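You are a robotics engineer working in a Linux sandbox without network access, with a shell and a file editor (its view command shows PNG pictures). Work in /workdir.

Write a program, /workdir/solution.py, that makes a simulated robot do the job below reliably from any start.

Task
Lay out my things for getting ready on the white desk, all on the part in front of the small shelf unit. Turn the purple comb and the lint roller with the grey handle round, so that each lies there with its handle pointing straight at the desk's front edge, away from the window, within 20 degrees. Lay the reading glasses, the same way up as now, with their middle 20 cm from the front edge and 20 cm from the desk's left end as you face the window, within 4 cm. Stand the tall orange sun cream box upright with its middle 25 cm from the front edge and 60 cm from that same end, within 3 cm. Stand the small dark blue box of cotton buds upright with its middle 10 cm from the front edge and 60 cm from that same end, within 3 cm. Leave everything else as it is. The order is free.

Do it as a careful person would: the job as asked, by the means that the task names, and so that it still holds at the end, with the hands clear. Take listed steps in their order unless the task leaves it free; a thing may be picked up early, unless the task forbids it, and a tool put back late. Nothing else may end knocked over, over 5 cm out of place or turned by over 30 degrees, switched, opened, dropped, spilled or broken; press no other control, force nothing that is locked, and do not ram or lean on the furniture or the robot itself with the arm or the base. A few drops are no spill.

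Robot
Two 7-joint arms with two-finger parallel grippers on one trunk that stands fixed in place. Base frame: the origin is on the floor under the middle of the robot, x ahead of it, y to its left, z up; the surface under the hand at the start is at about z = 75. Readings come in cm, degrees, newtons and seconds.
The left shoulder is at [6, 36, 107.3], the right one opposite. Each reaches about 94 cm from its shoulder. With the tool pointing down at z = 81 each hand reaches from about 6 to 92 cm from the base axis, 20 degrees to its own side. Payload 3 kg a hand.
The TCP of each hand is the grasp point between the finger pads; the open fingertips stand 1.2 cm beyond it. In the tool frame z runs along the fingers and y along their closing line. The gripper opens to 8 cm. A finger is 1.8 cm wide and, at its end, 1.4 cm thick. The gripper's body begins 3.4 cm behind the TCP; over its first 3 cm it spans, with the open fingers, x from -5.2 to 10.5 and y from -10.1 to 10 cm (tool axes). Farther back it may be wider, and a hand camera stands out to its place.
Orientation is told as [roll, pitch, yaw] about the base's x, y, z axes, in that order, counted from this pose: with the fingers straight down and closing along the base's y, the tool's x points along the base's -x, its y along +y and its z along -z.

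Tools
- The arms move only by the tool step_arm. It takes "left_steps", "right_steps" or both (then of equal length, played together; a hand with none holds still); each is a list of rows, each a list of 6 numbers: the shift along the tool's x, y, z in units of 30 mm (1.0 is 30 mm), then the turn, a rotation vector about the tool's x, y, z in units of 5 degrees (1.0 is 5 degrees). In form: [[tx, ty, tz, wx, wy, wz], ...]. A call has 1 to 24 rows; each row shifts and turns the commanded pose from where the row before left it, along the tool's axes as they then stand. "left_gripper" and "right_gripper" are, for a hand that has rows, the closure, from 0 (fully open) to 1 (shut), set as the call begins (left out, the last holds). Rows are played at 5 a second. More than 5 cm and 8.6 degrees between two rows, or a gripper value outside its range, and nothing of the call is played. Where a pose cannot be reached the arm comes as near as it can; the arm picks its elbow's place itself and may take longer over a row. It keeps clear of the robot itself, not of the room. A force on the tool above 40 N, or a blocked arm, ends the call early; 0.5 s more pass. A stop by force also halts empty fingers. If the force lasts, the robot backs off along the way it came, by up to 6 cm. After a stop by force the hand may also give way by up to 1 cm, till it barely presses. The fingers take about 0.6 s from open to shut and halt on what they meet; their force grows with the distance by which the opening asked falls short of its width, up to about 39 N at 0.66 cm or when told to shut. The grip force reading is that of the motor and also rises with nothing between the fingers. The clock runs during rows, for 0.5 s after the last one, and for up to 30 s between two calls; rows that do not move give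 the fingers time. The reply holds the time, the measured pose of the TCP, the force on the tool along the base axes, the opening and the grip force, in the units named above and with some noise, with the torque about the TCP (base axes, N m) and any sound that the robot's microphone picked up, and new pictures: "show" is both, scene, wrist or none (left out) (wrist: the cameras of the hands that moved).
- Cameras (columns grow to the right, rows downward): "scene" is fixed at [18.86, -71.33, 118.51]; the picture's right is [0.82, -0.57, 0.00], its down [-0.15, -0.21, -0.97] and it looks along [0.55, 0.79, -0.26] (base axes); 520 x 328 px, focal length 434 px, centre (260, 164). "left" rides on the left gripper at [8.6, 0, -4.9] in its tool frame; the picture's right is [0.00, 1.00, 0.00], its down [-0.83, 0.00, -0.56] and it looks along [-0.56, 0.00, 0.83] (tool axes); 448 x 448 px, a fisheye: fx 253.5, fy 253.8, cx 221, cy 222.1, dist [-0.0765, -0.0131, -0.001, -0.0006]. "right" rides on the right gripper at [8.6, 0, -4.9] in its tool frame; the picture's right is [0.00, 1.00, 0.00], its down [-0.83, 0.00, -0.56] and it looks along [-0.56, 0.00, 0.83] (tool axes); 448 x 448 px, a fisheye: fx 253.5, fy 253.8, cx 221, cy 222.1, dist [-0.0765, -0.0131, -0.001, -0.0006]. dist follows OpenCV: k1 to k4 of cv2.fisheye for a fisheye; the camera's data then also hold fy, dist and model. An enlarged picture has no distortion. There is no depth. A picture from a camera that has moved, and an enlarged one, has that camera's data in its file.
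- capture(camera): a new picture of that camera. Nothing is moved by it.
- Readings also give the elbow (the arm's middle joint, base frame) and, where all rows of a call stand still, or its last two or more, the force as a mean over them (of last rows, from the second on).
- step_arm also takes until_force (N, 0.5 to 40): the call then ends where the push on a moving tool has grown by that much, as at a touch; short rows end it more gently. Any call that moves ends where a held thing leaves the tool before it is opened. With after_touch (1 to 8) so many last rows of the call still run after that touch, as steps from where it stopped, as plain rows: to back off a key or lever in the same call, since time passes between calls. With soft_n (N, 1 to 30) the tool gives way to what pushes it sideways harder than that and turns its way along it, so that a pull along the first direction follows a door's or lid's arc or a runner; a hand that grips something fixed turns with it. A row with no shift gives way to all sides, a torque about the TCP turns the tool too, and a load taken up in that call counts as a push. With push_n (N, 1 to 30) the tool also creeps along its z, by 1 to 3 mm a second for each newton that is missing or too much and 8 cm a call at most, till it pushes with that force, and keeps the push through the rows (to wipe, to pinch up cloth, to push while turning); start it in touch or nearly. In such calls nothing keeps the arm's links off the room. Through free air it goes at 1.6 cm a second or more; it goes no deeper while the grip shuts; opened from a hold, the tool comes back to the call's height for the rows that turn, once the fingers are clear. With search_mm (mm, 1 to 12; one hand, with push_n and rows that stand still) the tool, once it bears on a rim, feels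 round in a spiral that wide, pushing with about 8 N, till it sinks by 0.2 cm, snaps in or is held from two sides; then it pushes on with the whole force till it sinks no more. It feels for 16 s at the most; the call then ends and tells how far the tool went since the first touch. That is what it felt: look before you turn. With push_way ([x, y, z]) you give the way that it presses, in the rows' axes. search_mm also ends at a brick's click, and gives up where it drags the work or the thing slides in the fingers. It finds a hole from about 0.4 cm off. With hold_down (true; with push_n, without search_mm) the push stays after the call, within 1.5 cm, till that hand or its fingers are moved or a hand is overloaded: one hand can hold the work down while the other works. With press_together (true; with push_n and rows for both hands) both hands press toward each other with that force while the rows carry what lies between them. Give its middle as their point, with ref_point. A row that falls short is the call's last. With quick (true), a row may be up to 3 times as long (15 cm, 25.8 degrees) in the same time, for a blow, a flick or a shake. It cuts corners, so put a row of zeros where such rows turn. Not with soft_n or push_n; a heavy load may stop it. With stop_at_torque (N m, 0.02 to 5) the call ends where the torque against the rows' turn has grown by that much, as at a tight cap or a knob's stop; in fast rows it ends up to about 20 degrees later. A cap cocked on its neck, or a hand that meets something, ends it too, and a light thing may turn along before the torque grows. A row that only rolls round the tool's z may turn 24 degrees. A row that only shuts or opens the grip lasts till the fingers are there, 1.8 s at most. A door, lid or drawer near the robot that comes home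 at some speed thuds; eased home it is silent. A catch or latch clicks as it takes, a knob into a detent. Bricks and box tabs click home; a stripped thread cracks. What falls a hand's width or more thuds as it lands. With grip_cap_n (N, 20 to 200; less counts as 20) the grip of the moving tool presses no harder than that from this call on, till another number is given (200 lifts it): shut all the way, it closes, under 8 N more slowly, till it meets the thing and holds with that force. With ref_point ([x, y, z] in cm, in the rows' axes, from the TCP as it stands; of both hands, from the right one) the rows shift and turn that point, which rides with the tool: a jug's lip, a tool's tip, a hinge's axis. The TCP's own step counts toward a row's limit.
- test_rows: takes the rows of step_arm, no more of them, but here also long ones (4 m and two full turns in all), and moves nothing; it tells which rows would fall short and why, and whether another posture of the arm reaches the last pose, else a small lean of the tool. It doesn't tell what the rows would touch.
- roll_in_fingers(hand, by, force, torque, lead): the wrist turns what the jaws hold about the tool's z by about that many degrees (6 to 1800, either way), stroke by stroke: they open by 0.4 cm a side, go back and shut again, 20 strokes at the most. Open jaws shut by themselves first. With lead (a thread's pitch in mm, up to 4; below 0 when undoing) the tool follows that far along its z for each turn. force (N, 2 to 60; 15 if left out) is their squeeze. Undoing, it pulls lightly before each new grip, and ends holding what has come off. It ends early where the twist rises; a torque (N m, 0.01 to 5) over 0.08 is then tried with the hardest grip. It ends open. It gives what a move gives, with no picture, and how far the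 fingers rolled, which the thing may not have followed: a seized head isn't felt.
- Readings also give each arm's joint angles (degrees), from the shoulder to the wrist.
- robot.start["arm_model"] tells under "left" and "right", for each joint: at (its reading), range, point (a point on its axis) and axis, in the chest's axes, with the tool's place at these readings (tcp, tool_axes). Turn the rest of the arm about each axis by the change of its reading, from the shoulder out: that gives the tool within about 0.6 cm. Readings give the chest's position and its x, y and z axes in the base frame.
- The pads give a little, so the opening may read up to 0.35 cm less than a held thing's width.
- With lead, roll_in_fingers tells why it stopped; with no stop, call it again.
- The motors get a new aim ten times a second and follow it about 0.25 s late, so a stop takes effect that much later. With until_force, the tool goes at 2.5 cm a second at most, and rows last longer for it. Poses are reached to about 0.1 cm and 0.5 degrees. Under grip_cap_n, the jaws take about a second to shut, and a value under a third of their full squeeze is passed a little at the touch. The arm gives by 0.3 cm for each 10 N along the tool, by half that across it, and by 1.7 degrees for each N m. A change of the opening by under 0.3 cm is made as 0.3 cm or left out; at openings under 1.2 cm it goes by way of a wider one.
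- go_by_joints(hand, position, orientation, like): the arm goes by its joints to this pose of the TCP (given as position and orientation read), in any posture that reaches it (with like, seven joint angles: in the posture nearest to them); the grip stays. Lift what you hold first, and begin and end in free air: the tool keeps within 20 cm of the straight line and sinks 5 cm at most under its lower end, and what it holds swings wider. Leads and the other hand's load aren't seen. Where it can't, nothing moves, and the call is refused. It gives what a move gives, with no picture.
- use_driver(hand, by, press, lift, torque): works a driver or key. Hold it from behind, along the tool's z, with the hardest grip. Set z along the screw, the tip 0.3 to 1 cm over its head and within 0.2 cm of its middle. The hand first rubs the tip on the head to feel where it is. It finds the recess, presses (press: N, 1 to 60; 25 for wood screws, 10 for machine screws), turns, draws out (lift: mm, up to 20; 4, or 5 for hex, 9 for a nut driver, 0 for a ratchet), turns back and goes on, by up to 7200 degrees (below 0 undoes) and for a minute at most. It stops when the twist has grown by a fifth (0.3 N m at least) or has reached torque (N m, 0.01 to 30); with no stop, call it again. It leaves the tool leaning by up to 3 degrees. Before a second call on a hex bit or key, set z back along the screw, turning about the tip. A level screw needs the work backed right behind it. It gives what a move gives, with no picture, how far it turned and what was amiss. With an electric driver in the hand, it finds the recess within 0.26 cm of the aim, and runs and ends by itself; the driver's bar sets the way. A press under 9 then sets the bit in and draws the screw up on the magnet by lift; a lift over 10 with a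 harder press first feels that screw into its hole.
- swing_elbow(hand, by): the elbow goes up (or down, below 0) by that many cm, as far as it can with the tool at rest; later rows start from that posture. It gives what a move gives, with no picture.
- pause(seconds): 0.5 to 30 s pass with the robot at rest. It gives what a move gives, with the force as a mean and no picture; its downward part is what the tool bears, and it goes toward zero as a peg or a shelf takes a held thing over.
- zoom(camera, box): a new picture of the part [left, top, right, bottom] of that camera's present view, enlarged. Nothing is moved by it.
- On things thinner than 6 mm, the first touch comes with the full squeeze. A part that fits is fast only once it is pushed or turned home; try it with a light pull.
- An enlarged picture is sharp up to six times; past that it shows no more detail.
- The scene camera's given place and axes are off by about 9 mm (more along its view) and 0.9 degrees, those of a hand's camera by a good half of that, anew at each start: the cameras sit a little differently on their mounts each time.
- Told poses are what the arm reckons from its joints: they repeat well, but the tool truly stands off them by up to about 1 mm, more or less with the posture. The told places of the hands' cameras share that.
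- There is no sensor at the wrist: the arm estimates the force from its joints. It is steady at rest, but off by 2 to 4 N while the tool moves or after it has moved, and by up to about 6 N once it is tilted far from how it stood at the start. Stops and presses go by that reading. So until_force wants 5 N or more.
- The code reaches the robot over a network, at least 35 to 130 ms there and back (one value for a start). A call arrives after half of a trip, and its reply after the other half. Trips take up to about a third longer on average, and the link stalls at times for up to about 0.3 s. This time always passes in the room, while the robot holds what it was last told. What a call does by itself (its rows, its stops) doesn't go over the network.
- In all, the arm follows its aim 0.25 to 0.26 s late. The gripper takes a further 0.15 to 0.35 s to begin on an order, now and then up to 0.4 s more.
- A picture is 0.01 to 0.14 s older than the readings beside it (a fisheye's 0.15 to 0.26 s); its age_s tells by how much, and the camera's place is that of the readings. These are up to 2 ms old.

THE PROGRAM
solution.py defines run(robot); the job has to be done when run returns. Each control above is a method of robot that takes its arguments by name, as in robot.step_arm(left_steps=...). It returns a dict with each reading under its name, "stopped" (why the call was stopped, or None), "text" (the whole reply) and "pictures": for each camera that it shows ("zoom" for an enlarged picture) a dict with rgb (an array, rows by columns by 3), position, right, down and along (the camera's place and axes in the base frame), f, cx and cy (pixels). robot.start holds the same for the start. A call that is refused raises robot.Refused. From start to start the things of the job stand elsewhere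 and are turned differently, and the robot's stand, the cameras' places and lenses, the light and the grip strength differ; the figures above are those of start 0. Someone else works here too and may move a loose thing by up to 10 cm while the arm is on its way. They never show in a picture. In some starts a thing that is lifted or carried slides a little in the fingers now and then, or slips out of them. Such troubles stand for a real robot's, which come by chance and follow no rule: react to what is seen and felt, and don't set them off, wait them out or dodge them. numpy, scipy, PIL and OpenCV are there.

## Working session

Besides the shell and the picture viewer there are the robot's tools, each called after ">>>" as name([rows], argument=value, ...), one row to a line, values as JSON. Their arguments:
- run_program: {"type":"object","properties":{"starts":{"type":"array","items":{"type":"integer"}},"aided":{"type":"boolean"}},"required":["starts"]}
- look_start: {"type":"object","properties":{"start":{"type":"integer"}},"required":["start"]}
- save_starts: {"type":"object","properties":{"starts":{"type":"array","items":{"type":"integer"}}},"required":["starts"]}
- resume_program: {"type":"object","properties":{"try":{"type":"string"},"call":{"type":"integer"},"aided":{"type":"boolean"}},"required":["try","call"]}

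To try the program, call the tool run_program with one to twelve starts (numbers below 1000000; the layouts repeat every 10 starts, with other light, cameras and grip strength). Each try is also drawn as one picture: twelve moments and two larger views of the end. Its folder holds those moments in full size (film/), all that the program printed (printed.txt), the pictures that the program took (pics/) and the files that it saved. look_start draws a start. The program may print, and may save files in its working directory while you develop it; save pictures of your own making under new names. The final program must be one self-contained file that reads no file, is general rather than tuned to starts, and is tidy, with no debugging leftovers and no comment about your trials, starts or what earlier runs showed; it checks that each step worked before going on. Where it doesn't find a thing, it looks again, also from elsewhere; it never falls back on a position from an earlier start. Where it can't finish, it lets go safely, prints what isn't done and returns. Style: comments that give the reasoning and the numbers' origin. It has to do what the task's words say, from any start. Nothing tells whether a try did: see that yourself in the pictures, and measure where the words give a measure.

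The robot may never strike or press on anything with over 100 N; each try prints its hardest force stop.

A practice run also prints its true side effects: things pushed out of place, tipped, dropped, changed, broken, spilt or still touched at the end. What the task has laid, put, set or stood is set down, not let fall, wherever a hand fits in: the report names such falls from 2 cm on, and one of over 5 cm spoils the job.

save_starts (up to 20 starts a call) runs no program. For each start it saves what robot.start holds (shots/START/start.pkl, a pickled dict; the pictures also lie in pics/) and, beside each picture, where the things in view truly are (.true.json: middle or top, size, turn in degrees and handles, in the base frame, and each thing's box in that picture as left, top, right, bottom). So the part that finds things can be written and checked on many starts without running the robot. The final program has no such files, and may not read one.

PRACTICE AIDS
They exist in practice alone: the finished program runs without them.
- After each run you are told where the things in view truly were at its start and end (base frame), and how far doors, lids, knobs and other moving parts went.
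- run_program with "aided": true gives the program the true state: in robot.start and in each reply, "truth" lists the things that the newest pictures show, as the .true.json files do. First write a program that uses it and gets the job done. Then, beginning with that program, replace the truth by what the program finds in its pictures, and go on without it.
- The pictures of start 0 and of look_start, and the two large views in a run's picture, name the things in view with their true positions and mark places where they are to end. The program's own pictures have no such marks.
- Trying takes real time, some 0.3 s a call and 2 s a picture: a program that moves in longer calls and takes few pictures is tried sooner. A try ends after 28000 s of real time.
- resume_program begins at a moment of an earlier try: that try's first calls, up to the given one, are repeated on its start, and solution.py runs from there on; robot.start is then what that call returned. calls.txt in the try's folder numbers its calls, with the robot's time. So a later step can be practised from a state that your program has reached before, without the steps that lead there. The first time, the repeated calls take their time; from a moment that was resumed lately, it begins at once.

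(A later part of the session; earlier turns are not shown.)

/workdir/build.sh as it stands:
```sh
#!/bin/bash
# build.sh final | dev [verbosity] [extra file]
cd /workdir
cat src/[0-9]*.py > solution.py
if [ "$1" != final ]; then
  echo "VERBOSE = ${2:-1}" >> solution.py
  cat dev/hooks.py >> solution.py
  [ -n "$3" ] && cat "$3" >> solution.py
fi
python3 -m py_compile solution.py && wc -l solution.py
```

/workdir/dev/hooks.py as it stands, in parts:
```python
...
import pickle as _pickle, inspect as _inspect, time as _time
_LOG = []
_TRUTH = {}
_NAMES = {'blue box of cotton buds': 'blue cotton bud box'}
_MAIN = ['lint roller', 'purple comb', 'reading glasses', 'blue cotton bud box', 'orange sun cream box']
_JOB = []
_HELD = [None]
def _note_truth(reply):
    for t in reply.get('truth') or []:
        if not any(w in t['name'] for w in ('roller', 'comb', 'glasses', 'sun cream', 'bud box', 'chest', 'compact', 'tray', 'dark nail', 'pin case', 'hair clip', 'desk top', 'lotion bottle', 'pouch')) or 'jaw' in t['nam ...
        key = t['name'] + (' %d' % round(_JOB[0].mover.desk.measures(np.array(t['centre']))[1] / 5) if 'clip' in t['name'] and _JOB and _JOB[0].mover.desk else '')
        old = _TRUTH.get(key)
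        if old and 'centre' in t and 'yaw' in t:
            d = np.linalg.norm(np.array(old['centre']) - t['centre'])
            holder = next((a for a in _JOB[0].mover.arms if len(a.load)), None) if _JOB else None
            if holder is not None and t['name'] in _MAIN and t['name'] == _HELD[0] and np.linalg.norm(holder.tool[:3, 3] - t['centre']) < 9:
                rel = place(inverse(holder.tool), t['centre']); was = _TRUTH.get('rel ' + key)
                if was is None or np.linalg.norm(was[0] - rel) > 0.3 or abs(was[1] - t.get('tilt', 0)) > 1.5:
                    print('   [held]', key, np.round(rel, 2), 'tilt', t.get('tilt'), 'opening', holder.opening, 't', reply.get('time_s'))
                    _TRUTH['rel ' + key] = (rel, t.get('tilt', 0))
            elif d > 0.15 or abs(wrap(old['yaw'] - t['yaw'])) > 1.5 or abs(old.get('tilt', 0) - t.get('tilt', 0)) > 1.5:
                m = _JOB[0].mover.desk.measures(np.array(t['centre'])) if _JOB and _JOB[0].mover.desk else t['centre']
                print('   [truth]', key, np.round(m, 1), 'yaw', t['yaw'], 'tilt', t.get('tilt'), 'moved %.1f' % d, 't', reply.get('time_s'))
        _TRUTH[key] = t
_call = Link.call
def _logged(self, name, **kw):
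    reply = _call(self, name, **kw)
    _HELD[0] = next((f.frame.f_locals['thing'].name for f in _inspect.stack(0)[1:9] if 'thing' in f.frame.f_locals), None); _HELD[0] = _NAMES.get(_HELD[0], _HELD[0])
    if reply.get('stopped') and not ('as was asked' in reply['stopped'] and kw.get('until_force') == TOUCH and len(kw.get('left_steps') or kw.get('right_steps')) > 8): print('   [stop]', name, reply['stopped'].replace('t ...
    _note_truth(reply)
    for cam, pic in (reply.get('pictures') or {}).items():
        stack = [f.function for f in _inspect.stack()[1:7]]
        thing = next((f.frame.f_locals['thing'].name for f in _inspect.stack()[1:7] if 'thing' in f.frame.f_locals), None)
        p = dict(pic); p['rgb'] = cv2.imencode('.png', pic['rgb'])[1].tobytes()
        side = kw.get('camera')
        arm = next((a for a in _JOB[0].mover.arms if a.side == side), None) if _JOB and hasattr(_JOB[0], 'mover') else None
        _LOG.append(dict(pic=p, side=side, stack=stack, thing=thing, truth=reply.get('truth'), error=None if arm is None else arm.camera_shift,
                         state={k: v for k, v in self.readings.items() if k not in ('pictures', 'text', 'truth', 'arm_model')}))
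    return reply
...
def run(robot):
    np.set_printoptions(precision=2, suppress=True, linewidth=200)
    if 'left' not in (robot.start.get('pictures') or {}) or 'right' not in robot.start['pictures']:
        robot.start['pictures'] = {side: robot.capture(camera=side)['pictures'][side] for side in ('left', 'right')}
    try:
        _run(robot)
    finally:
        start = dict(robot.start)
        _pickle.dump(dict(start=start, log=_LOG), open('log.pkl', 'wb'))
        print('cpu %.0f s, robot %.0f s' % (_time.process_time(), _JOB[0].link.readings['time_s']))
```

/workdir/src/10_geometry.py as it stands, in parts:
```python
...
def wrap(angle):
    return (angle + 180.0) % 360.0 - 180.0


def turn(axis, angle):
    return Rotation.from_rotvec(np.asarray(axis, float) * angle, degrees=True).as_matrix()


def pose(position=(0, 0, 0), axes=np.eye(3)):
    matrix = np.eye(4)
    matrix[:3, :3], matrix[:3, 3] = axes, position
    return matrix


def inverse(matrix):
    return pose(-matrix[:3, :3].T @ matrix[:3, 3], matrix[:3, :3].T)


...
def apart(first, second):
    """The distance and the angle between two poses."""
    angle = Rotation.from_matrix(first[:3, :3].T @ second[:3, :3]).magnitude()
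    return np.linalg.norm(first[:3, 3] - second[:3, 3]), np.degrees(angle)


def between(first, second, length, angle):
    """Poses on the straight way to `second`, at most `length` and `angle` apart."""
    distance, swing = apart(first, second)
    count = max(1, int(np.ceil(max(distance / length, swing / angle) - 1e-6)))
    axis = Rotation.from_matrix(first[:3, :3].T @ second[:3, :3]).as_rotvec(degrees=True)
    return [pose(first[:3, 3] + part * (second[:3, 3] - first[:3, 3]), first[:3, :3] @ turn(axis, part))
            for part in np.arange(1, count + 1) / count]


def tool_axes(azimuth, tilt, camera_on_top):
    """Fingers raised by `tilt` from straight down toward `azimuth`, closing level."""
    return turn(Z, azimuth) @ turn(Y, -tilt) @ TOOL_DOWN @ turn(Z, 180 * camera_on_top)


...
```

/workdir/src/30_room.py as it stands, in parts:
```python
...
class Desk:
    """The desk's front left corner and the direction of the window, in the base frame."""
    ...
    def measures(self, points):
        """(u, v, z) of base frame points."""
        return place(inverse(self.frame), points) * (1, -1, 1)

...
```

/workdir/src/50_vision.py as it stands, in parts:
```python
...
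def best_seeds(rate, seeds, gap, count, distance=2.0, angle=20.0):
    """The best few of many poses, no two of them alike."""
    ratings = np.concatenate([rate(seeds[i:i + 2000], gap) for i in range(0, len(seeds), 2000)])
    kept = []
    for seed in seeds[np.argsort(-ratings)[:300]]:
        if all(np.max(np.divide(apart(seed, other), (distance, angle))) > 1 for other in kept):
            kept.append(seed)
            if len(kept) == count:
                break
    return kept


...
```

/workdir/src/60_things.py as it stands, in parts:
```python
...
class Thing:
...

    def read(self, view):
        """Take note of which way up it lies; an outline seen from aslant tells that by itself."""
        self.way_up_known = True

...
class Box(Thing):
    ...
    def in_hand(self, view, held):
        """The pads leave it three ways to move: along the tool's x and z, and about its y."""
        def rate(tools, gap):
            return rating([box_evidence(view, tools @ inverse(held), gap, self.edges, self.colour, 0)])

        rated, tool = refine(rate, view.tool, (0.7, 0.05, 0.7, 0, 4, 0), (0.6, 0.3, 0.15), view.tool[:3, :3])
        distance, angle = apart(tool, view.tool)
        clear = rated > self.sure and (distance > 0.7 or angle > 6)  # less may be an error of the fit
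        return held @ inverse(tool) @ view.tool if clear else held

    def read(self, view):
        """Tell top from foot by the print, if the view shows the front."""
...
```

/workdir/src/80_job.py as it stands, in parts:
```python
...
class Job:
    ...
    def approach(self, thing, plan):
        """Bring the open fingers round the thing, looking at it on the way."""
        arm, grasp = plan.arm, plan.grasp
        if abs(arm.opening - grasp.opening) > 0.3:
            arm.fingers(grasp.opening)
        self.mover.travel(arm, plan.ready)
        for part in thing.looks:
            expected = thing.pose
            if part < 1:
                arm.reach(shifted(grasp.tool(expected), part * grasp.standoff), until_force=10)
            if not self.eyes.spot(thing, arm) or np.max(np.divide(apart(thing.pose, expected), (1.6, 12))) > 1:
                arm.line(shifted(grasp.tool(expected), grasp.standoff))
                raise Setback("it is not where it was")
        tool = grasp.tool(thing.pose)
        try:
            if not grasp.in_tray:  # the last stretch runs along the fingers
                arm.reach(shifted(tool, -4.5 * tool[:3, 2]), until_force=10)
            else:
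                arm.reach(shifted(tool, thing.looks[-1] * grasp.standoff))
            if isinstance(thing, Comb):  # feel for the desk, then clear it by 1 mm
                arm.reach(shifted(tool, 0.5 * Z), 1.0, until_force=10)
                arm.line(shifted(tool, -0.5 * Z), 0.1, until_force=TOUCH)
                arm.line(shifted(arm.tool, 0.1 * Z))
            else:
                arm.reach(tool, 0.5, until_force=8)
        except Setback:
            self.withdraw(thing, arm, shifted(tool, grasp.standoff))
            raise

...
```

```bash
cd /workdir && head -40 runs/012_start0/printed.txt; sed -n 1,70p runs/012_start0/calls.txt | cut -c1-150
```

```text
  find lint roller 0.73 [11.2 50.6 77.6] up 1.0 err [ 0.7  0.3 -0. ] 1
  find purple comb 0.81 [12.2 31.7 75.2] up 1.0 err [0.5 0.3 0. ] 0
  plan lint roller left cost 0.8 goal [16.  46.  77.6] up 1.0  0.1s
  find lint roller 0.79 [10.5 51.1 77.5] up 1.0 err [ 0.1 -0.1 -0.1] 1
  find lint roller 0.82 [10.5 51.1 77.5] up 1.0 err [ 0.  -0.1 -0.1] 1
   [held] lint roller [ 1.73 -0.01  0.46] tilt 0 opening 2.33 t 24.1
  find lint roller 0.93 [15.8 45.9 77.6] up 1.0 err [-0.4  0.1 -0. ] 1
  plan purple comb left cost 1.6 goal [16.  31.  75.2] up 1.0  0.1s
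  find purple comb 0.94 [11.9 32.1 75.2] up 1.0 err [ 0.2 -0.1 -0. ] 0
  find purple comb 0.96 [11.8 32.1 75.2] up 1.0 err [ 0.1 -0.2 -0. ] 0
   [truth] purple comb [ 6.  36.8 75.2] yaw -31.0 tilt 0 moved 7.5 t 52.6
  find purple comb 0.99 [ 6.3 36.8 75.2] up 1.0 err [ 0.4 -0.   0. ] -1
purple comb: the fingers have missed it
  plan purple comb left cost 0.2 goal [16.  31.  75.2] up 1.0  0.1s
  find purple comb 0.97 [ 6.2 36.8 75.2] up 1.0 err [ 0.3 -0.1  0. ] -0
  find purple comb 0.97 [ 6.1 36.8 75.2] up 1.0 err [ 0.2 -0.1  0. ] -0
   [held] purple comb [ 2.38 -0.47  1.1 ] tilt 0 opening 1.22 t 86.0
  find purple comb 0.98 [16.  30.9 75.2] up 1.0 err [-0.3  0.1 -0. ] -0
  find reading glas 0.68 [ 33.   29.2 103.9] up 1.0 err [-0.   0.1  0. ] 1
  plan reading glas left cost 7.4 goal [20.  20.  76.4] up 1.0  0.2s
  find reading glas 0.57 [ 33.4  30.  103.9] up 1.0 err [ 0.4 -0.6  0. ] -1
   [held] reading glasses [ 0.92 -0.01  0.15] tilt 0 opening 2.02 t 127.2
  find reading glas 0.64 [19.7 19.7 76.5] up 1.0 err [ 0.3 -0.3  0.1] 2
  find blue box of  0.97 [36.1 42.8 94.3] up 1.0 err [0.2 0.4 0. ] -1
  find blue box of  1.00 [36.1 42.8 94.3] up 1.0 err [0.1 0.4 0. ] -0
  plan blue box of  left cost 1.9 goal [10.  60.  78.9] up 1.0  0.1s
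  find blue box of  0.96 [35.8 43.1 94.3] up 1.0 err [-0.1  0.2 -0. ] -1
  find blue box of  0.98 [35.9 43.1 94.3] up 1.0 err [-0.   0.2 -0. ] -1
   [truth] blue cotton bud box [35.9 43.  94.3] yaw -90.0 tilt 0 moved 0.2 t 165.0
   [held] blue cotton bud box [-2.86  0.04  1.44] tilt 1 opening 7.18 t 168.2
  find blue box of  0.97 [ 9.9 60.2 78.9] up 1.0 err [-0.  0.  0.] -0
  find orange sun c 0.90 [39.2 42.1 97.5] up 1.0 err [0.2 0.3 0. ] 2
  find orange sun c 0.96 [39.2 42.  97.5] up 1.0 err [ 0.2  0.3 -0. ] -1
  plan orange sun c left cost 2.6 goal [25.  60.  82.1] up 1.0  0.2s
  find orange sun c 1.00 [38.9 42.4 97.5] up 1.0 err [-0.1  0.   0. ] -1
  find orange sun c 1.00 [39.  42.3 97.5] up 1.0 err [-0.   0.1  0. ] 1
   [held] orange sun cream box [-4.55  0.03  3.66] tilt 1 opening 4.12 t 214.5
   [held] orange sun cream box [-4.59  0.03  3.72] tilt 7 opening 4.12 t 221.8
   [held] orange sun cream box [-5.37  0.13  2.79] tilt 3 opening 6.42 t 227.4
   [truth] orange sun cream box [23.3 60.2 82.1] yaw -91.0 tilt 1 moved 0.4 t 228.7
1 3.9 s go_by_joints
2 5.1 s pause
3 5.2 s capture
4 8.2 s step_arm
5 10.2 s go_by_joints
6 11.3 s pause
7 11.4 s capture
8 14.1 s step_arm
9 15.2 s pause
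10 15.3 s capture
11 17.7 s step_arm
12 20.5 s step_arm
13 22.2 s step_arm
14 24.1 s step_arm
15 26.2 s go_by_joints
16 28.4 s go_by_joints
17 29.2 s step_arm
18 30.9 s step_arm
19 33.9 s step_arm
20 35.1 s step_arm
21 36.4 s step_arm
22 37.8 s step_arm
23 38.9 s pause
24 39.0 s capture
25 40.5 s step_arm
26 42.8 s go_by_joints
27 45.0 s go_by_joints
28 46.2 s pause
29 46.3 s capture
30 48.9 s step_arm
31 50.1 s pause
32 50.2 s capture
33 52.6 s step_arm
34 54.9 s step_arm
35 57.5 s step_arm
36 58.3 s step_arm
37 60.7 s step_arm
38 62.0 s step_arm
39 65.4 s step_arm
40 66.5 s pause
41 66.7 s capture
42 68.1 s go_by_joints
43 69.3 s pause
44 69.4 s capture
45 72.0 s step_arm
46 73.2 s pause
47 73.3 s capture
48 75.7 s step_arm
49 78.0 s step_arm
50 80.8 s step_arm
51 81.7 s step_arm
52 84.1 s step_arm
53 86.0 s step_arm
54 88.4 s go_by_joints
55 90.9 s go_by_joints
56 91.7 s step_arm
57 93.4 s step_arm
58 96.6 s step_arm
59 97.9 s step_arm
60 99.1 s step_arm
61 100.3 s step_arm
62 101.5 s pause
63 101.6 s capture
64 103.6 s go_by_joints
65 105.4 s go_by_joints
66 107.4 s go_by_joints
67 109.4 s go_by_joints
68 110.5 s pause
69 110.6 s capture
70 113.0 s step_arm
```

View /workdir/runs/012_start0/film.png

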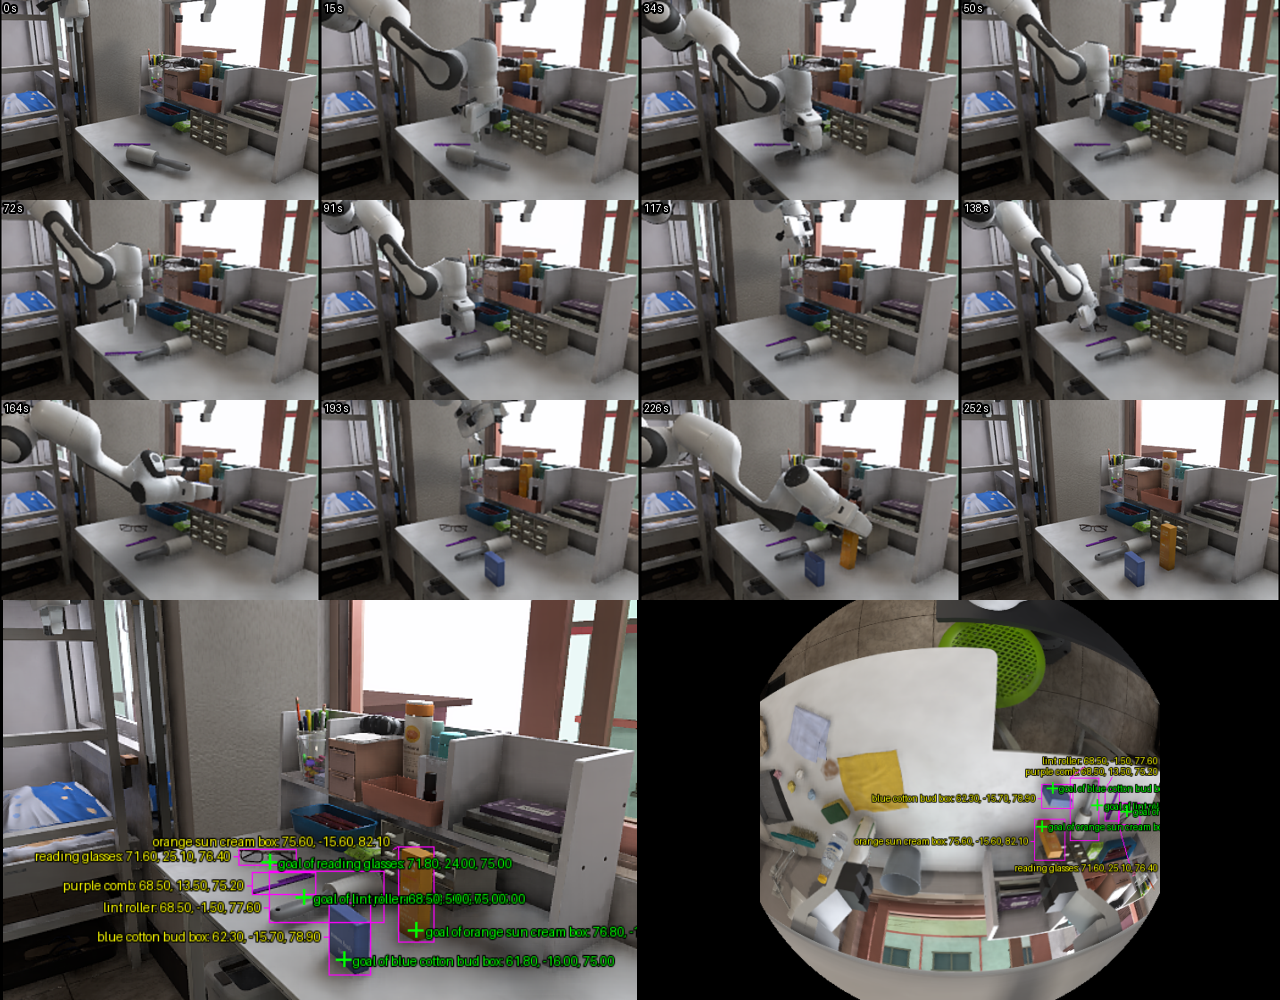

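```bash
cd /workdir && ls runs/012_start0 runs/012_start0/film; ls runs/012_start0/pics | tail -5; du -sh runs; df -h . | tail -1; for f in runs/012_start0/*.json runs/012_start0/film/*.json; do echo $f; head -c 600 $f; done 2>/dev/null | head -30
```

```text
runs/012_start0:
calls.txt
film
film.png
log.pkl
pics
printed.txt
solution.py

runs/012_start0/film:
00_0s.png
01_15s.png
02_34s.png
03_50s.png
04_72s.png
05_91s.png
06_117s.png
07_138s.png
08_164s.png
09_193s.png
10_226s.png
11_252s.png
197_zoom.png
199_zoom.json
199_zoom.png
201_zoom.json
201_zoom.png
391M	runs
/dev/vda        252G  1.9G   80G   3% /
runs/012_start0/*.json
runs/012_start0/film/*.json
```

```bash
cd /workdir && python3 - <<'E'
s=open('dev/hooks.py').read()
s=s.replace("_LOG = []\n","""_LOG = []
import builtins as _builtins
_FILE = open('dev.txt', 'w', buffering=1)
def print(*a, **k):
    _builtins.print('%4.0f' % (_JOB[0].link.readings['time_s'] if _JOB and hasattr(_JOB[0], 'link') else 0), '#%d' % _CALLS[0], *a, file=_FILE)
_CALLS = [0]
def _verdict():
    t = _TRUTH.get('window desk top')
    if t is None: return 'no truth'
    a = t['yaw'] + 90
    desk = Desk(np.array(t['top']) - turn(Z, a) @ [16.7, -39, 0], a)
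    out, ok = [], True
    for name, spot, tol, z in (('lint roller', None, 0, 77.6), ('purple comb', None, 180, 75.2), ('reading glasses', (20, 20), 4, 76.45), ('blue cotton bud box', (10, 60), 3, 78.9), ('orange sun cream box', (25, 60), 3, 82.1)):
        t = _TRUTH.get(name)
        if t is None: ok = False; out.append('?'); continue
        m = desk.measures(np.array(t['centre']))
        if spot is None:
            e = wrap(t['yaw'] - a - tol); good = abs(e) < 20 and 0 < m[0] < 31 and 0 < m[1] < 78
            out.append('%.0f deg (%.0f,%.0f)' % (e, m[0], m[1]))
        else:
            e = np.linalg.norm(m[:2] - spot); good = e < tol and t.get('tilt', 0) < 15
            out.append('%.1f cm' % e + (' tilt %s' % t.get('tilt') if t.get('tilt', 0) > 3 else ''))
        good &= abs(m[2] - z) < 0.4
        ok &= bool(good)
    return ('OK ' if ok else 'FAILED ') + ', '.join(out)
""")
s=s.replace("    reply = _call(self, name, **kw)\n","    reply = _call(self, name, **kw)\n    _CALLS[0] += 1\n")
s=s.replace("        print('cpu %.0f s, robot %.0f s' % (_time.process_time(), _JOB[0].link.readings['time_s']))\n","        print('cpu %.0f s' % _time.process_time(), _verdict())\n        _builtins.print(_verdict(), {k: v[:40] for k, v in _JOB[0].troubles.items()}, 'done', [int(t.done) for t in _JOB[0].things])\n")
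s=s.replace(", 't', reply.get('time_s'))",")")
open('dev/hooks.py','w').write(s)

s=open('src/10_geometry.py').read()
old=s[s.index('def between('):s.index('def tool_axes')]
new='''def part_way(first, second, part):
    """The pose at this part of the straight way from the first to the second."""
    axis = Rotation.from_matrix(first[:3, :3].T @ second[:3, :3]).as_rotvec(degrees=True)
    return pose(first[:3, 3] + part * (second[:3, 3] - first[:3, 3]), first[:3, :3] @ turn(axis, part))


def between(first, second, length, angle):
    """Poses on the straight way to `second`, at most `length` and `angle` apart."""
    count = max(1, int(np.ceil(farness(first, second, length, angle) - 1e-6)))
    return [part_way(first, second, part) for part in np.arange(1, count + 1) / count]


'''
s=s.replace(old,new)
s=s.replace('''def part_way(''','''def farness(first, second, length, angle):
    """How far two poses are apart, in multiples of a length or of an angle, whichever is more."""
    return np.max(np.divide(apart(first, second), (length, angle)))


def part_way(''',1)
open('src/10_geometry.py','w').write(s)
s=open('src/50_vision.py').read()
s=s.replace("np.max(np.divide(apart(seed, other), (distance, angle))) > 1","farness(seed, other, distance, angle) > 1")
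open('src/50_vision.py','w').write(s)
s=open('src/80_job.py').read()
s=s.replace("np.max(np.divide(apart(thing.pose, expected), (1.6, 12))) > 1","farness(thing.pose, expected, 1.6, 12) > 1")
open('src/80_job.py','w').write(s)
s=open('src/60_things.py').read()
old=s[s.index("        distance, angle = apart(tool, view.tool)"):s.index("    def read(self, view):\n        \"\"\"Tell top")]
new='''        # The fit itself may be off by 0.7 cm and 6 degrees; only what goes beyond that is a sure slide.
        slide = farness(tool, view.tool, 0.7, 6)
        if rated < self.sure or slide < 1:
            return held
        return held @ inverse(part_way(view.tool, tool, 1 - 1 / slide)) @ view.tool

'''
s=s.replace(old,new)
open('src/60_things.py','w').write(s)
E
./build.sh dev 1
```

```text
1975 solution.py
```

>>> run_program(starts=[31,32,33,34,35,36], aided=true)

```text
start 31: the program ran to its end; ended at 230 s after 152 calls; force stops 0; side effects: none; picture: runs/013_start31/film.png
truly, at the start (base frame, cm): purple comb middle [45.8, 54.4, 75.2], turned -96.0 degrees; window desk top top [52.0, 52.0, 75.0], turned -45.0 degrees; lint roller middle [55.2, 46.7, 77.6], turned -135.0 degrees; reading glasses middle [56.5, 71.1, 103.9], turned -15.0 degrees; orange sun cream box middle [70.0, 66.1, 97.5], turned -45.0 degrees; blue cotton bud box middle [68.4, 63.3, 94.3], turned -45.0 degrees; white compact middle [59.9, 70.8, 102.1], turned -38.0 degrees
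truly, at the end (base frame, cm): purple comb middle [45.8, 57.1, 75.2], turned -135.0 degrees; window desk top top [52.0, 52.0, 75.0], turned -45.0 degrees; lint roller middle [58.2, 44.8, 77.6], turned 45.0 degrees; reading glasses middle [40.6, 67.5, 76.4], turned 45.0 degrees; orange sun cream box middle [72.6, 42.9, 82.1], turned -45.0 degrees; blue cotton bud box middle [61.8, 32.1, 78.9], turned -50.0 degrees; white compact middle [59.9, 70.8, 102.1], turned -38.0 degrees; lip balm middle [58.4, 71.2, 96.7], turned -37.0 degrees; upper pink drawer middle [60.1, 72.9, 96.8], slid to 0.0 (shut 0.0, open 9.0)
truly, parts that move: brown hair clip jaw turns from 0 (shut) to 55 (open) degrees: -0 at the start, -0 to -0 on the way, -0 at the end; upper pink drawer slides from 0 (shut) to 90 (open) mm: 0 at the start, 0 to 0 on the way, 0 at the end; black hair clip jaw turns from 0 (shut) to 55 (open) degrees: -0 at the start, -0 to -0 on the way, -0 at the end; black hair clip jaw turns from 0 (shut) to 55 (open) degrees: -0 at the start, -0 to -0 on the way, -0 at the end; lower pink drawer slides from 0 (shut) to 90 (open) mm: 0 at the start, 0 to 0 on the way, 0 at the end; top left organiser drawer slides from 0 (shut) to 85 (open) mm: 0 at the start, 0 to 0 on the way, 0 at the end; middle left organiser drawer slides from 0 (shut) to 85 (open) mm: 0 at the start, 0 to 0 on the way, 0 at the end; black hair clip jaw turns from 0 (shut) to 55 (open) degrees: -0 at the start, -0 to -0 on the way, -0 at the end
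OK 0 deg (16,48), 0 deg (16,31), 0.4 cm, 0.4 cm, 0.2 cm {} done [1, 1, 1, 1, 1]

start 32: the program ran to its end; ended at 229 s after 157 calls; force stops 0; side effects: none; picture: runs/013_start32/film.png
truly, at the start (base frame, cm): purple comb middle [70.4, 6.5, 75.2], turned -22.0 degrees; window desk top top [68.5, 0.0, 75.0], turned -90.0 degrees; lint roller middle [67.7, -3.4, 77.6], turned -163.0 degrees; reading glasses middle [85.2, 10.3, 103.9], turned -60.0 degrees; orange sun cream box middle [91.2, -2.7, 97.5], turned -90.0 degrees; blue cotton bud box middle [88.1, -3.6, 94.3], turned -90.0 degrees; white compact middle [87.5, 7.7, 102.1], turned -83.0 degrees
truly, at the end (base frame, cm): purple comb middle [67.7, 7.7, 75.2], turned 180.0 degrees; window desk top top [68.5, 0.0, 75.0], turned -90.0 degrees; lint roller middle [67.6, -9.6, 77.6], turned 0.0 degrees; reading glasses middle [72.4, 18.3, 76.4], turned -41.0 degrees; orange sun cream box middle [76.7, -20.9, 82.1], turned -90.0 degrees; blue cotton bud box middle [61.4, -21.3, 78.9], turned -95.0 degrees
truly, parts that move: upper pink drawer slides from 0 (shut) to 90 (open) mm: 0 at the start, 0 to 0 on the way, 0 at the end; black hair clip jaw turns from 0 (shut) to 55 (open) degrees: -0 at the start, -0 to -0 on the way, -0 at the end; black hair clip jaw turns from 0 (shut) to 55 (open) degrees: -0 at the start, -0 to -0 on the way, -0 at the end; brown hair clip jaw turns from 0 (shut) to 55 (open) degrees: -0 at the start, -0 to -0 on the way, -0 at the end; lower pink drawer slides from 0 (shut) to 90 (open) mm: 0 at the start, 0 to 0 on the way, 0 at the end; top left organiser drawer slides from 0 (shut) to 85 (open) mm: 0 at the start, 0 to 0 on the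 way, 0 at the end; middle left organiser drawer slides from 0 (shut) to 85 (open) mm: 0 at the start, 0 to 0 on the way, 0 at the end; bottom left organiser drawer slides from 0 (shut) to 85 (open) mm: 0 at the start, 0 to 0 on the way, 0 at the end
OK 0 deg (16,49), 0 deg (16,31), 0.9 cm, 0.5 cm, 0.1 cm {} done [1, 1, 1, 1, 1]

start 33: the program ran to its end; ended at 290 s after 195 calls; force stops 0; side effects: none; picture: runs/013_start33/film.png
truly, at the start (base frame, cm): purple comb middle [57.9, 9.0, 75.2], turned -85.0 degrees; window desk top top [63.5, 0.0, 75.0], turned -90.0 degrees; lint roller middle [57.3, -9.7, 77.6], turned 28.0 degrees; reading glasses middle [80.2, 10.3, 103.9], turned -60.0 degrees; orange sun cream box middle [86.3, -2.7, 97.5], turned -90.0 degrees; blue cotton bud box middle [83.2, -3.6, 94.3], turned -90.0 degrees; green game counter middle [81.2, 27.2, 95.0], turned -128.0 degrees; purple game counter middle [81.7, 25.3, 94.3], turned -77.0 degrees; orange pencil middle [85.2, 34.7, 99.5], turned -90.0 degrees; white compact middle [82.4, 7.7, 102.1], turned -83.0 degrees; blue ballpoint pen middle [84.8, 31.6, 97.4], turned -90.0 degrees; pink game counter middle [83.2, 24.0, 94.9], turned -82.0 degrees; clear plastic cup middle [83.3, 25.9, 95.0], turned -90.0 degrees; black ballpoint pen middle [84.7, 33.0, 96.8], turned -90.0 degrees; black ballpoint pen middle [86.4, 30.3, 97.9], turned -90.0 degrees; pink game counter middle [84.8, 24.7, 95.2], turned -88.0 degrees
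truly, at the end (base frame, cm): purple comb middle [63.1, 7.7, 75.2], turned -180.0 degrees; window desk top top [63.5, 0.0, 75.0], turned -90.0 degrees; lint roller middle [62.9, -7.2, 77.6], turned 0.0 degrees; reading glasses middle [66.9, 18.9, 76.4], turned -23.0 degrees; orange sun cream box middle [72.2, -21.2, 82.1], turned -90.0 degrees; blue cotton bud box middle [57.2, -21.4, 78.9], turned -95.0 degrees
truly, parts that move: brown hair clip jaw turns from 0 (shut) to 55 (open) degrees: -0 at the start, -0 to -0 on the way, -0 at the end; upper pink drawer slides from 0 (shut) to 90 (open) mm: 0 at the start, 0 to 0 on the way, 0 at the end; black hair clip jaw turns from 0 (shut) to 55 (open) degrees: -0 at the start, -0 to -0 on the way, -0 at the end; black hair clip jaw turns from 0 (shut) to 55 (open) degrees: -0 at the start, -0 to -0 on the way, -0 at the end; lower pink drawer slides from 0 (shut) to 90 (open) mm: 0 at the start, 0 to 0 on the way, 0 at the end; black hair clip jaw turns from 0 (shut) to 55 (open) degrees: -0 at the start, -0 to -0 on the way, -0 at the end; bottom centre organiser drawer slides from 0 (shut) to 85 (open) mm: 0 at the start, 0 to 0 on the way, 0 at the end; middle left organiser drawer slides from 0 (shut) to 85 (open) mm: 0 at the start, 0 to 0 on the way, 0 at the end
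OK 0 deg (16,46), 0 deg (16,31), 0.1 cm, 0.6 cm, 0.4 cm {'lint roller': 'it is not where it was'} done [1, 1, 1, 1, 1]

start 34: the program ran to its end; ended at 235 s after 165 calls; force stops 0; side effects: none; picture: runs/013_start34/film.png
truly, at the start (base frame, cm): purple comb middle [65.0, 13.0, 75.2], turned 0.0 degrees; window desk top top [68.5, 5.0, 75.0], turned -90.0 degrees; lint roller middle [60.6, 2.4, 77.6], turned -145.0 degrees; reading glasses middle [85.2, 15.3, 103.9], turned -60.0 degrees; orange sun cream box middle [91.3, 2.3, 97.5], turned -90.0 degrees; blue cotton bud box middle [88.2, 1.4, 94.3], turned -90.0 degrees; nail polish cap middle [88.7, -5.3, 96.6], turned -90.0 degrees; purple notebook middle [93.1, -23.5, 94.1], turned -88.0 degrees; cream notebook middle [92.7, -23.1, 93.1], turned -91.0 degrees
truly, at the end (base frame, cm): purple comb middle [67.9, 12.5, 75.2], turned 180.0 degrees; window desk top top [68.5, 5.0, 75.0], turned -90.0 degrees; lint roller middle [68.2, -2.4, 77.6], turned 0.0 degrees; reading glasses middle [71.2, 24.1, 76.4], turned -43.0 degrees; orange sun cream box middle [76.7, -16.4, 82.1], turned -91.0 degrees; blue cotton bud box middle [61.7, -16.5, 78.9], turned -95.0 degrees
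truly, parts that move: brown hair clip jaw turns from 0 (shut) to 55 (open) degrees: -0 at the start, -0 to -0 on the way, -0 at the end; upper pink drawer slides from 0 (shut) to 90 (open) mm: 0 at the start, 0 to 0 on the way, 0 at the end; black hair clip jaw turns from 0 (shut) to 55 (open) degrees: -0 at the start, -0 to -0 on the way, -0 at the end; black hair clip jaw turns from 0 (shut) to 55 (open) degrees: -0 at the start, -0 to -0 on the way, -0 at the end; lower pink drawer slides from 0 (shut) to 90 (open) mm: 0 at the start, 0 to 0 on the way, 0 at the end; brown binder clip jaw turns from 0 (shut) to 35 (open) degrees: -0 at the start, -0 to -0 on the way, -0 at the end; black hair clip jaw turns from 0 (shut) to 55 (open) degrees: -0 at the start, -0 to -0 on the way, -0 at the end; middle left organiser drawer slides from 0 (shut) to 85 (open) mm: 0 at the start, 0 to 0 on the way, 0 at the end
OK 0 deg (16,46), 0 deg (16,32), 0.6 cm, 0.5 cm, 0.4 cm {'orange sun cream box': 'it is not where it was'} done [1, 1, 1, 1, 1]

start 35: the program ran to its end; ended at 253 s after 173 calls; force stops 0; side effects: none; picture: runs/013_start35/film.png
truly, at the start (base frame, cm): purple comb middle [66.0, 2.1, 75.2], turned 25.0 degrees; window desk top top [68.5, -5.0, 75.0], turned -90.0 degrees; lint roller middle [69.7, -15.7, 77.6], turned 122.0 degrees; reading glasses middle [85.2, 5.3, 103.9], turned -60.0 degrees; orange sun cream box middle [91.2, -7.7, 97.5], turned -90.0 degrees; blue cotton bud box middle [88.1, -8.6, 94.3], turned -90.0 degrees; white compact middle [87.4, 2.7, 102.1], turned -83.0 degrees; purple game counter middle [86.7, 20.3, 94.3], turned -77.0 degrees; orange pencil middle [90.2, 29.7, 99.5], turned -90.0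 degrees
truly, at the end (base frame, cm): purple comb middle [67.7, 3.1, 75.2], turned 179.0 degrees; window desk top top [68.5, -5.0, 75.0], turned -90.0 degrees; lint roller middle [67.8, -11.6, 77.6], turned 0.0 degrees; reading glasses middle [73.1, 13.1, 76.4], turned -41.0 degrees; orange sun cream box middle [76.4, -25.7, 82.1], turned -90.0 degrees; blue cotton bud box middle [61.2, -25.8, 78.9], turned -96.0 degrees
truly, parts that move: brown hair clip jaw turns from 0 (shut) to 55 (open) degrees: -0 at the start, -0 to -0 on the way, -0 at the end; upper pink drawer slides from 0 (shut) to 90 (open) mm: 0 at the start, 0 to 0 on the way, 0 at the end; black hair clip jaw turns from 0 (shut) to 55 (open) degrees: -0 at the start, -0 to -0 on the way, -0 at the end; black hair clip jaw turns from 0 (shut) to 55 (open) degrees: -0 at the start, -0 to -0 on the way, -0 at the end; brown binder clip jaw turns from 0 (shut) to 35 (open) degrees: -0 at the start, -0 to -0 on the way, -0 at the end; black binder clip jaw turns from 0 (shut) to 35 (open) degrees: -0 at the start, -0 to -0 on the way, -0 at the end; black hair clip jaw turns from 0 (shut) to 55 (open) degrees: -0 at the start, -0 to -0 on the way, -0 at the end; lower pink drawer slides from 0 (shut) to 90 (open) mm: 0 at the start, 0 to 0 on the way, 0 at the end
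OK 0 deg (16,46), -1 deg (16,31), 1.6 cm, 0.6 cm, 0.5 cm {'reading glasses': 'it is not where it was'} done [1, 1, 1, 1, 1]

start 36: the program ran to its end; ended at 232 s after 161 calls; force stops 0; side effects: none; picture: runs/013_start36/film.png
truly, at the start (base frame, cm): purple comb middle [62.0, 4.8, 75.2], turned 32.0 degrees; window desk top top [68.5, -5.0, 75.0], turned -90.0 degrees; lint roller middle [62.8, -9.8, 77.6], turned -147.0 degrees; reading glasses middle [85.2, 5.3, 103.9], turned -60.0 degrees; orange sun cream box middle [91.2, -7.7, 97.5], turned -90.0 degrees; blue cotton bud box middle [88.1, -8.6, 94.3], turned -90.0 degrees; nail polish cap middle [88.7, -15.3, 96.6], turned -90.0 degrees; purple notebook middle [93.1, -33.5, 94.1], turned -88.0 degrees; cream notebook middle [92.7, -33.1, 93.1], turned -91.0 degrees; black hair clip jaw middle [86.2, -14.9, 91.7], turned to -0.0 degrees (shut 0.0, open 55.0); black notebook middle [92.3, -32.7, 91.9], turned -89.0 degrees; white deodorant cap middle [95.9, -18.7, 101.4], turned -90.0 degrees; dark nail polish middle [88.7, -15.3, 93.2], turned -90.0 degrees; grey notebook middle [91.9, -32.3, 90.6], turned -90.0 degrees; clear hair pin case middle [91.4, -14.2, 95.3], turned -90.0 degrees; teal powder cap middle [96.1, -13.4, 103.3], turned -90.0 degrees
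truly, at the end (base frame, cm): purple comb middle [67.8, 3.0, 75.2], turned 180.0 degrees; window desk top top [68.5, -5.0, 75.0], turned -90.0 degrees; lint roller middle [67.8, -11.9, 77.6], turned 1.0 degrees; reading glasses middle [73.8, 13.3, 76.4], turned -21.0 degrees; orange sun cream box middle [76.8, -25.9, 82.1], turned -90.0 degrees; blue cotton bud box middle [61.3, -26.1, 78.9], turned -95.0 degrees
truly, parts that move: black hair clip jaw turns from 0 (shut) to 55 (open) degrees: -0 at the start, -0 to -0 on the way, -0 at the end; brown hair clip jaw turns from 0 (shut) to 55 (open) degrees: -0 at the start, -0 to -0 on the way, -0 at the end; upper pink drawer slides from 0 (shut) to 90 (open) mm: 0 at the start, 0 to 0 on the way, 0 at the end; black hair clip jaw turns from 0 (shut) to 55 (open) degrees: -0 at the start, -0 to -0 on the way, -0 at the end; black hair clip jaw turns from 0 (shut) to 55 (open) degrees: -0 at the start, -0 to -0 on the way, -0 at the end; lower pink drawer slides from 0 (shut) to 90 (open) mm: 0 at the start, 0 to 0 on the way, 0 at the end; top left organiser drawer slides from 0 (shut) to 85 (open) mm: 0 at the start, 0 to 0 on the way, 0 at the end; bottom left organiser drawer slides from 0 (shut) to 85 (open) mm: 0 at the start, 0 to 0 on the way, 0 at the end
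OK 1 deg (16,46), 0 deg (16,31), 2.1 cm, 0.5 cm, 0.1 cm {'reading glasses': 'it is not where it was'} done [1, 1, 1, 1, 1]
```

```bash
cd /workdir && for i in 31 32 33 34 35 36; do echo == $i; cut -c1-150 runs/013_start$i/dev.txt | grep -v "plan "; done
```

```text
== 31
  26 #14    [held] lint roller [1.78 0.05 0.44] tilt 0 opening 2.34
  63 #38    [held] purple comb [ 2.25 -0.56  1.18] tilt 0 opening 1.19
 103 #62    [held] reading glasses [0.32 0.05 0.44] tilt 0 opening 1.99
 145 #92    [held] blue cotton bud box [-2.84 -0.08  1.34] tilt 0 opening 7.21
 193 #123    [held] orange sun cream box [-4.15 -0.02  4.01] tilt 1 opening 4.13
 230 #152 All five things are laid out.
 230 #152 cpu 16 s OK 0 deg (16,48), 0 deg (16,31), 0.4 cm, 0.4 cm, 0.2 cm
== 32
  26 #14    [held] lint roller [1.42 0.11 0.5 ] tilt 0 opening 2.42
  28 #15    [held] lint roller [1.36 0.05 0.52] tilt 2 opening 2.42
  30 #16    [held] lint roller [ 1.35 -0.11  0.57] tilt 4 opening 2.42
  37 #20    [held] lint roller [ 1.44 -0.09  0.47] tilt 1 opening 2.42
  67 #40    [held] purple comb [ 2.18 -0.46  1.16] tilt 0 opening 1.22
  70 #41    [held] purple comb [ 2.16 -0.52  1.3 ] tilt 4 opening 1.22
  78 #46    [held] purple comb [ 2.19 -0.46  1.18] tilt 0 opening 1.22
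 100 #62   find reading glas 0.50 [ 33.   27.9 103.9] up 1.0 err [-0.4  0.7  0. ] -5
 110 #66    [held] reading glasses [-0.54  0.14  0.8 ] tilt 0 opening 2.06
 146 #94    [truth] blue cotton bud box [36.4 42.3 94.3] yaw -90.0 tilt 0 moved 0.2
 149 #95    [held] blue cotton bud box [-2.81  0.04  1.24] tilt 1 opening 7.2
 196 #128    [held] orange sun cream box [-4.59 -0.13  3.46] tilt 0 opening 4.11
 229 #157 All five things are laid out.
 229 #157 cpu 16 s OK 0 deg (16,49), 0 deg (16,31), 0.9 cm, 0.5 cm, 0.1 cm
== 33
   5 #3   find lint roller 0.76 [10.7 48.4 77.5] up 1.0 err [ 0.6  0.1 -0.1] -1
  20 #12   find lint roller 0.77 [20.5 42.9 77.6] up 1.0 err [10.3  5.7 -0. ] 1
  22 #13 lint roller: it is not where it was
  24 #16   find lint roller None expected
  24 #16   find lint roller None expected
  28 #17 lint roller: it is not where it was
  40 #24   find lint roller 0.82 [10.7 48.6 77.6] up 1.0 err [ 0.6 -0.1 -0. ] 0
  52 #32   find lint roller 0.77 [20.5 42.8 77.6] up 1.0 err [10.3  5.7 -0. ] 1
  55 #33 lint roller: it is not where it was
  58 #36   find lint roller None expected
  58 #36   find lint roller None expected
  62 #37 lint roller: it is not where it was
  96 #56    [held] lint roller [1.34 0.   0.47] tilt 0 opening 2.44
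 131 #79    [held] purple comb [ 2.15 -0.45  1.03] tilt 0 opening 1.2
 169 #104    [held] reading glasses [0.14 0.02 0.43] tilt 0 opening 2.02
 210 #133    [held] blue cotton bud box [-2.88  0.13  1.39] tilt 1 opening 7.2
 233 #152   find orange sun c 0.97 [38.7 41.6 97.5] up 1.0 err [-0.5  0.2  0. ] -2
 257 #166    [held] orange sun cream box [-4.29 -0.02  3.8 ] tilt 0 opening 4.12
 290 #195 All five things are laid out.
 290 #195 cpu 25 s OK 0 deg (16,46), 0 deg (16,31), 0.1 cm, 0.6 cm, 0.4 cm
== 34
  27 #15    [truth] lint roller [ 8.9 41.4 77.6] yaw -147.0 tilt 0 moved 0.2
  28 #16    [held] lint roller [1.95 0.04 0.43] tilt 0 opening 2.31
  72 #42    [held] purple comb [ 2.37 -0.46  1.14] tilt 0 opening 1.19
 105 #66   find reading glas 0.62 [ 33.8  29.1 103.9] up 1.0 err [ 0.3 -0.7 -0. ] -2
 115 #70    [held] reading glasses [0.85 0.05 0.15] tilt 1 opening 2.05
 154 #100    [held] blue cotton bud box [-2.86  0.05  1.32] tilt 1 opening 7.19
 176 #117   find orange sun c 0.83 [37.  41.  97.5] up 1.0 err [-2.5  0.4  0. ] -6
 177 #119   find orange sun c 0.80 [36.7 41.  97.5] up 1.0 err [-2.8  0.4  0. ] -7
 187 #126 orange sun cream box: it is not where it was
 203 #136    [held] orange sun cream box [-4.34 -0.05  3.84] tilt 0 opening 4.16
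 235 #165 All five things are laid out.
 235 #165 cpu 13 s OK 0 deg (16,46), 0 deg (16,32), 0.6 cm, 0.5 cm, 0.4 cm
== 35
   5 #3   find lint roller None 
  28 #18    [held] lint roller [ 1.72 -0.04  0.5 ] tilt 0 opening 2.33
  72 #45    [held] purple comb [ 2.35 -0.44  1.19] tilt 0 opening 1.21
 108 #69   find reading glas 0.47 [ 33.2  29.  103.9] up 1.0 err [-0.3 -0.   0. ] 6
 110 #70 reading glasses: it is not where it was
 115 #74 reading glasses: it is not where it was
 118 #77   find reading glas 0.50 [ 32.7  27.4 103.9] up 1.0 err [-0.8  1.6 -0. ] -5
 128 #81    [held] reading glasses [-1.48  0.14  1.22] tilt 1 opening 2.07
 170 #111    [held] blue cotton bud box [-2.8   0.11  1.26] tilt 0 opening 7.19
 219 #144    [held] orange sun cream box [-4.31  0.02  3.9 ] tilt 0 opening 4.11
 245 #165   find purple comb 0.99 [15.9 30.8 75.2] up 1.0 err [-0.2  0.5  0. ] -1
 247 #169   find blue box of  0.93 [ 9.3 59.7 78.9] up 1.0 err [-0.4  0.6  0. ] 1
 248 #171   find orange sun c 0.96 [24.4 59.7 82.1] up 1.0 err [-0.5  0.4  0. ] 2
 253 #173 All five things are laid out.
 253 #173 cpu 19 s OK 0 deg (16,46), -1 deg (16,31), 1.6 cm, 0.6 cm, 0.5 cm
== 36
   5 #3   find lint roller 0.65 [10.9 43.4 77.6] up 1.0 err [-0.2  0.5 -0. ] -0
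   5 #3   find purple comb 0.91 [10.1 28.9 75.2] up 1.0 err [-0.3  0.4  0. ] -1
  26 #14    [held] lint roller [ 1.65 -0.03  0.52] tilt 1 opening 2.34
  65 #39    [held] purple comb [ 2.36 -0.46  1.18] tilt 0 opening 1.22
  98 #61   find reading glas 0.54 [ 32.7  27.2 103.9] up 1.0 err [-0.9  1.7 -0. ] -5
  99 #62 reading glasses: it is not where it was
 101 #65   find reading glas 0.39 [ 32.6  26.9 103.9] up 1.0 err [-1.  2. -0.] -9
 110 #68    [truth] reading glasses [ 33.6  29.  103.9] yaw -65.0 tilt 1 moved 0.1
 112 #69    [held] reading glasses [-1.84  0.15  1.41] tilt 1 opening 2.02
 151 #99    [held] blue cotton bud box [-2.83  0.07  1.21] tilt 0 opening 7.23
 172 #116   find orange sun c 0.87 [37.2 41.3 97.5] up 1.0 err [-2.3  0.6  0. ] -8
 199 #132    [held] orange sun cream box [-4.23 -0.02  4.01] tilt 0 opening 4.1
 223 #151   find lint roller 0.86 [15.6 45.5 77.6] up 1.0 err [-0.6  0.5 -0. ] -0
 224 #153   find purple comb 1.00 [15.6 30.6 75.2] up 1.0 err [-0.5  0.5  0. ] 0
 226 #155   find reading glas 0.75 [21.7 20.4 76.5] up 1.0 err [-0.5  0.4  0.1] -1
 227 #157   find blue box of  0.92 [ 9.3 59.7 78.9] up 1.0 err [-0.3  0.6 -0. ] 2
 228 #159   find orange sun c 0.97 [24.6 59.4 82.1] up 1.0 err [-0.5  0.7 -0. ] 2
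 232 #161 All five things are laid out.
 232 #161 cpu 16 s OK 1 deg (16,46), 0 deg (16,31), 2.1 cm, 0.5 cm, 0.1 cm
```

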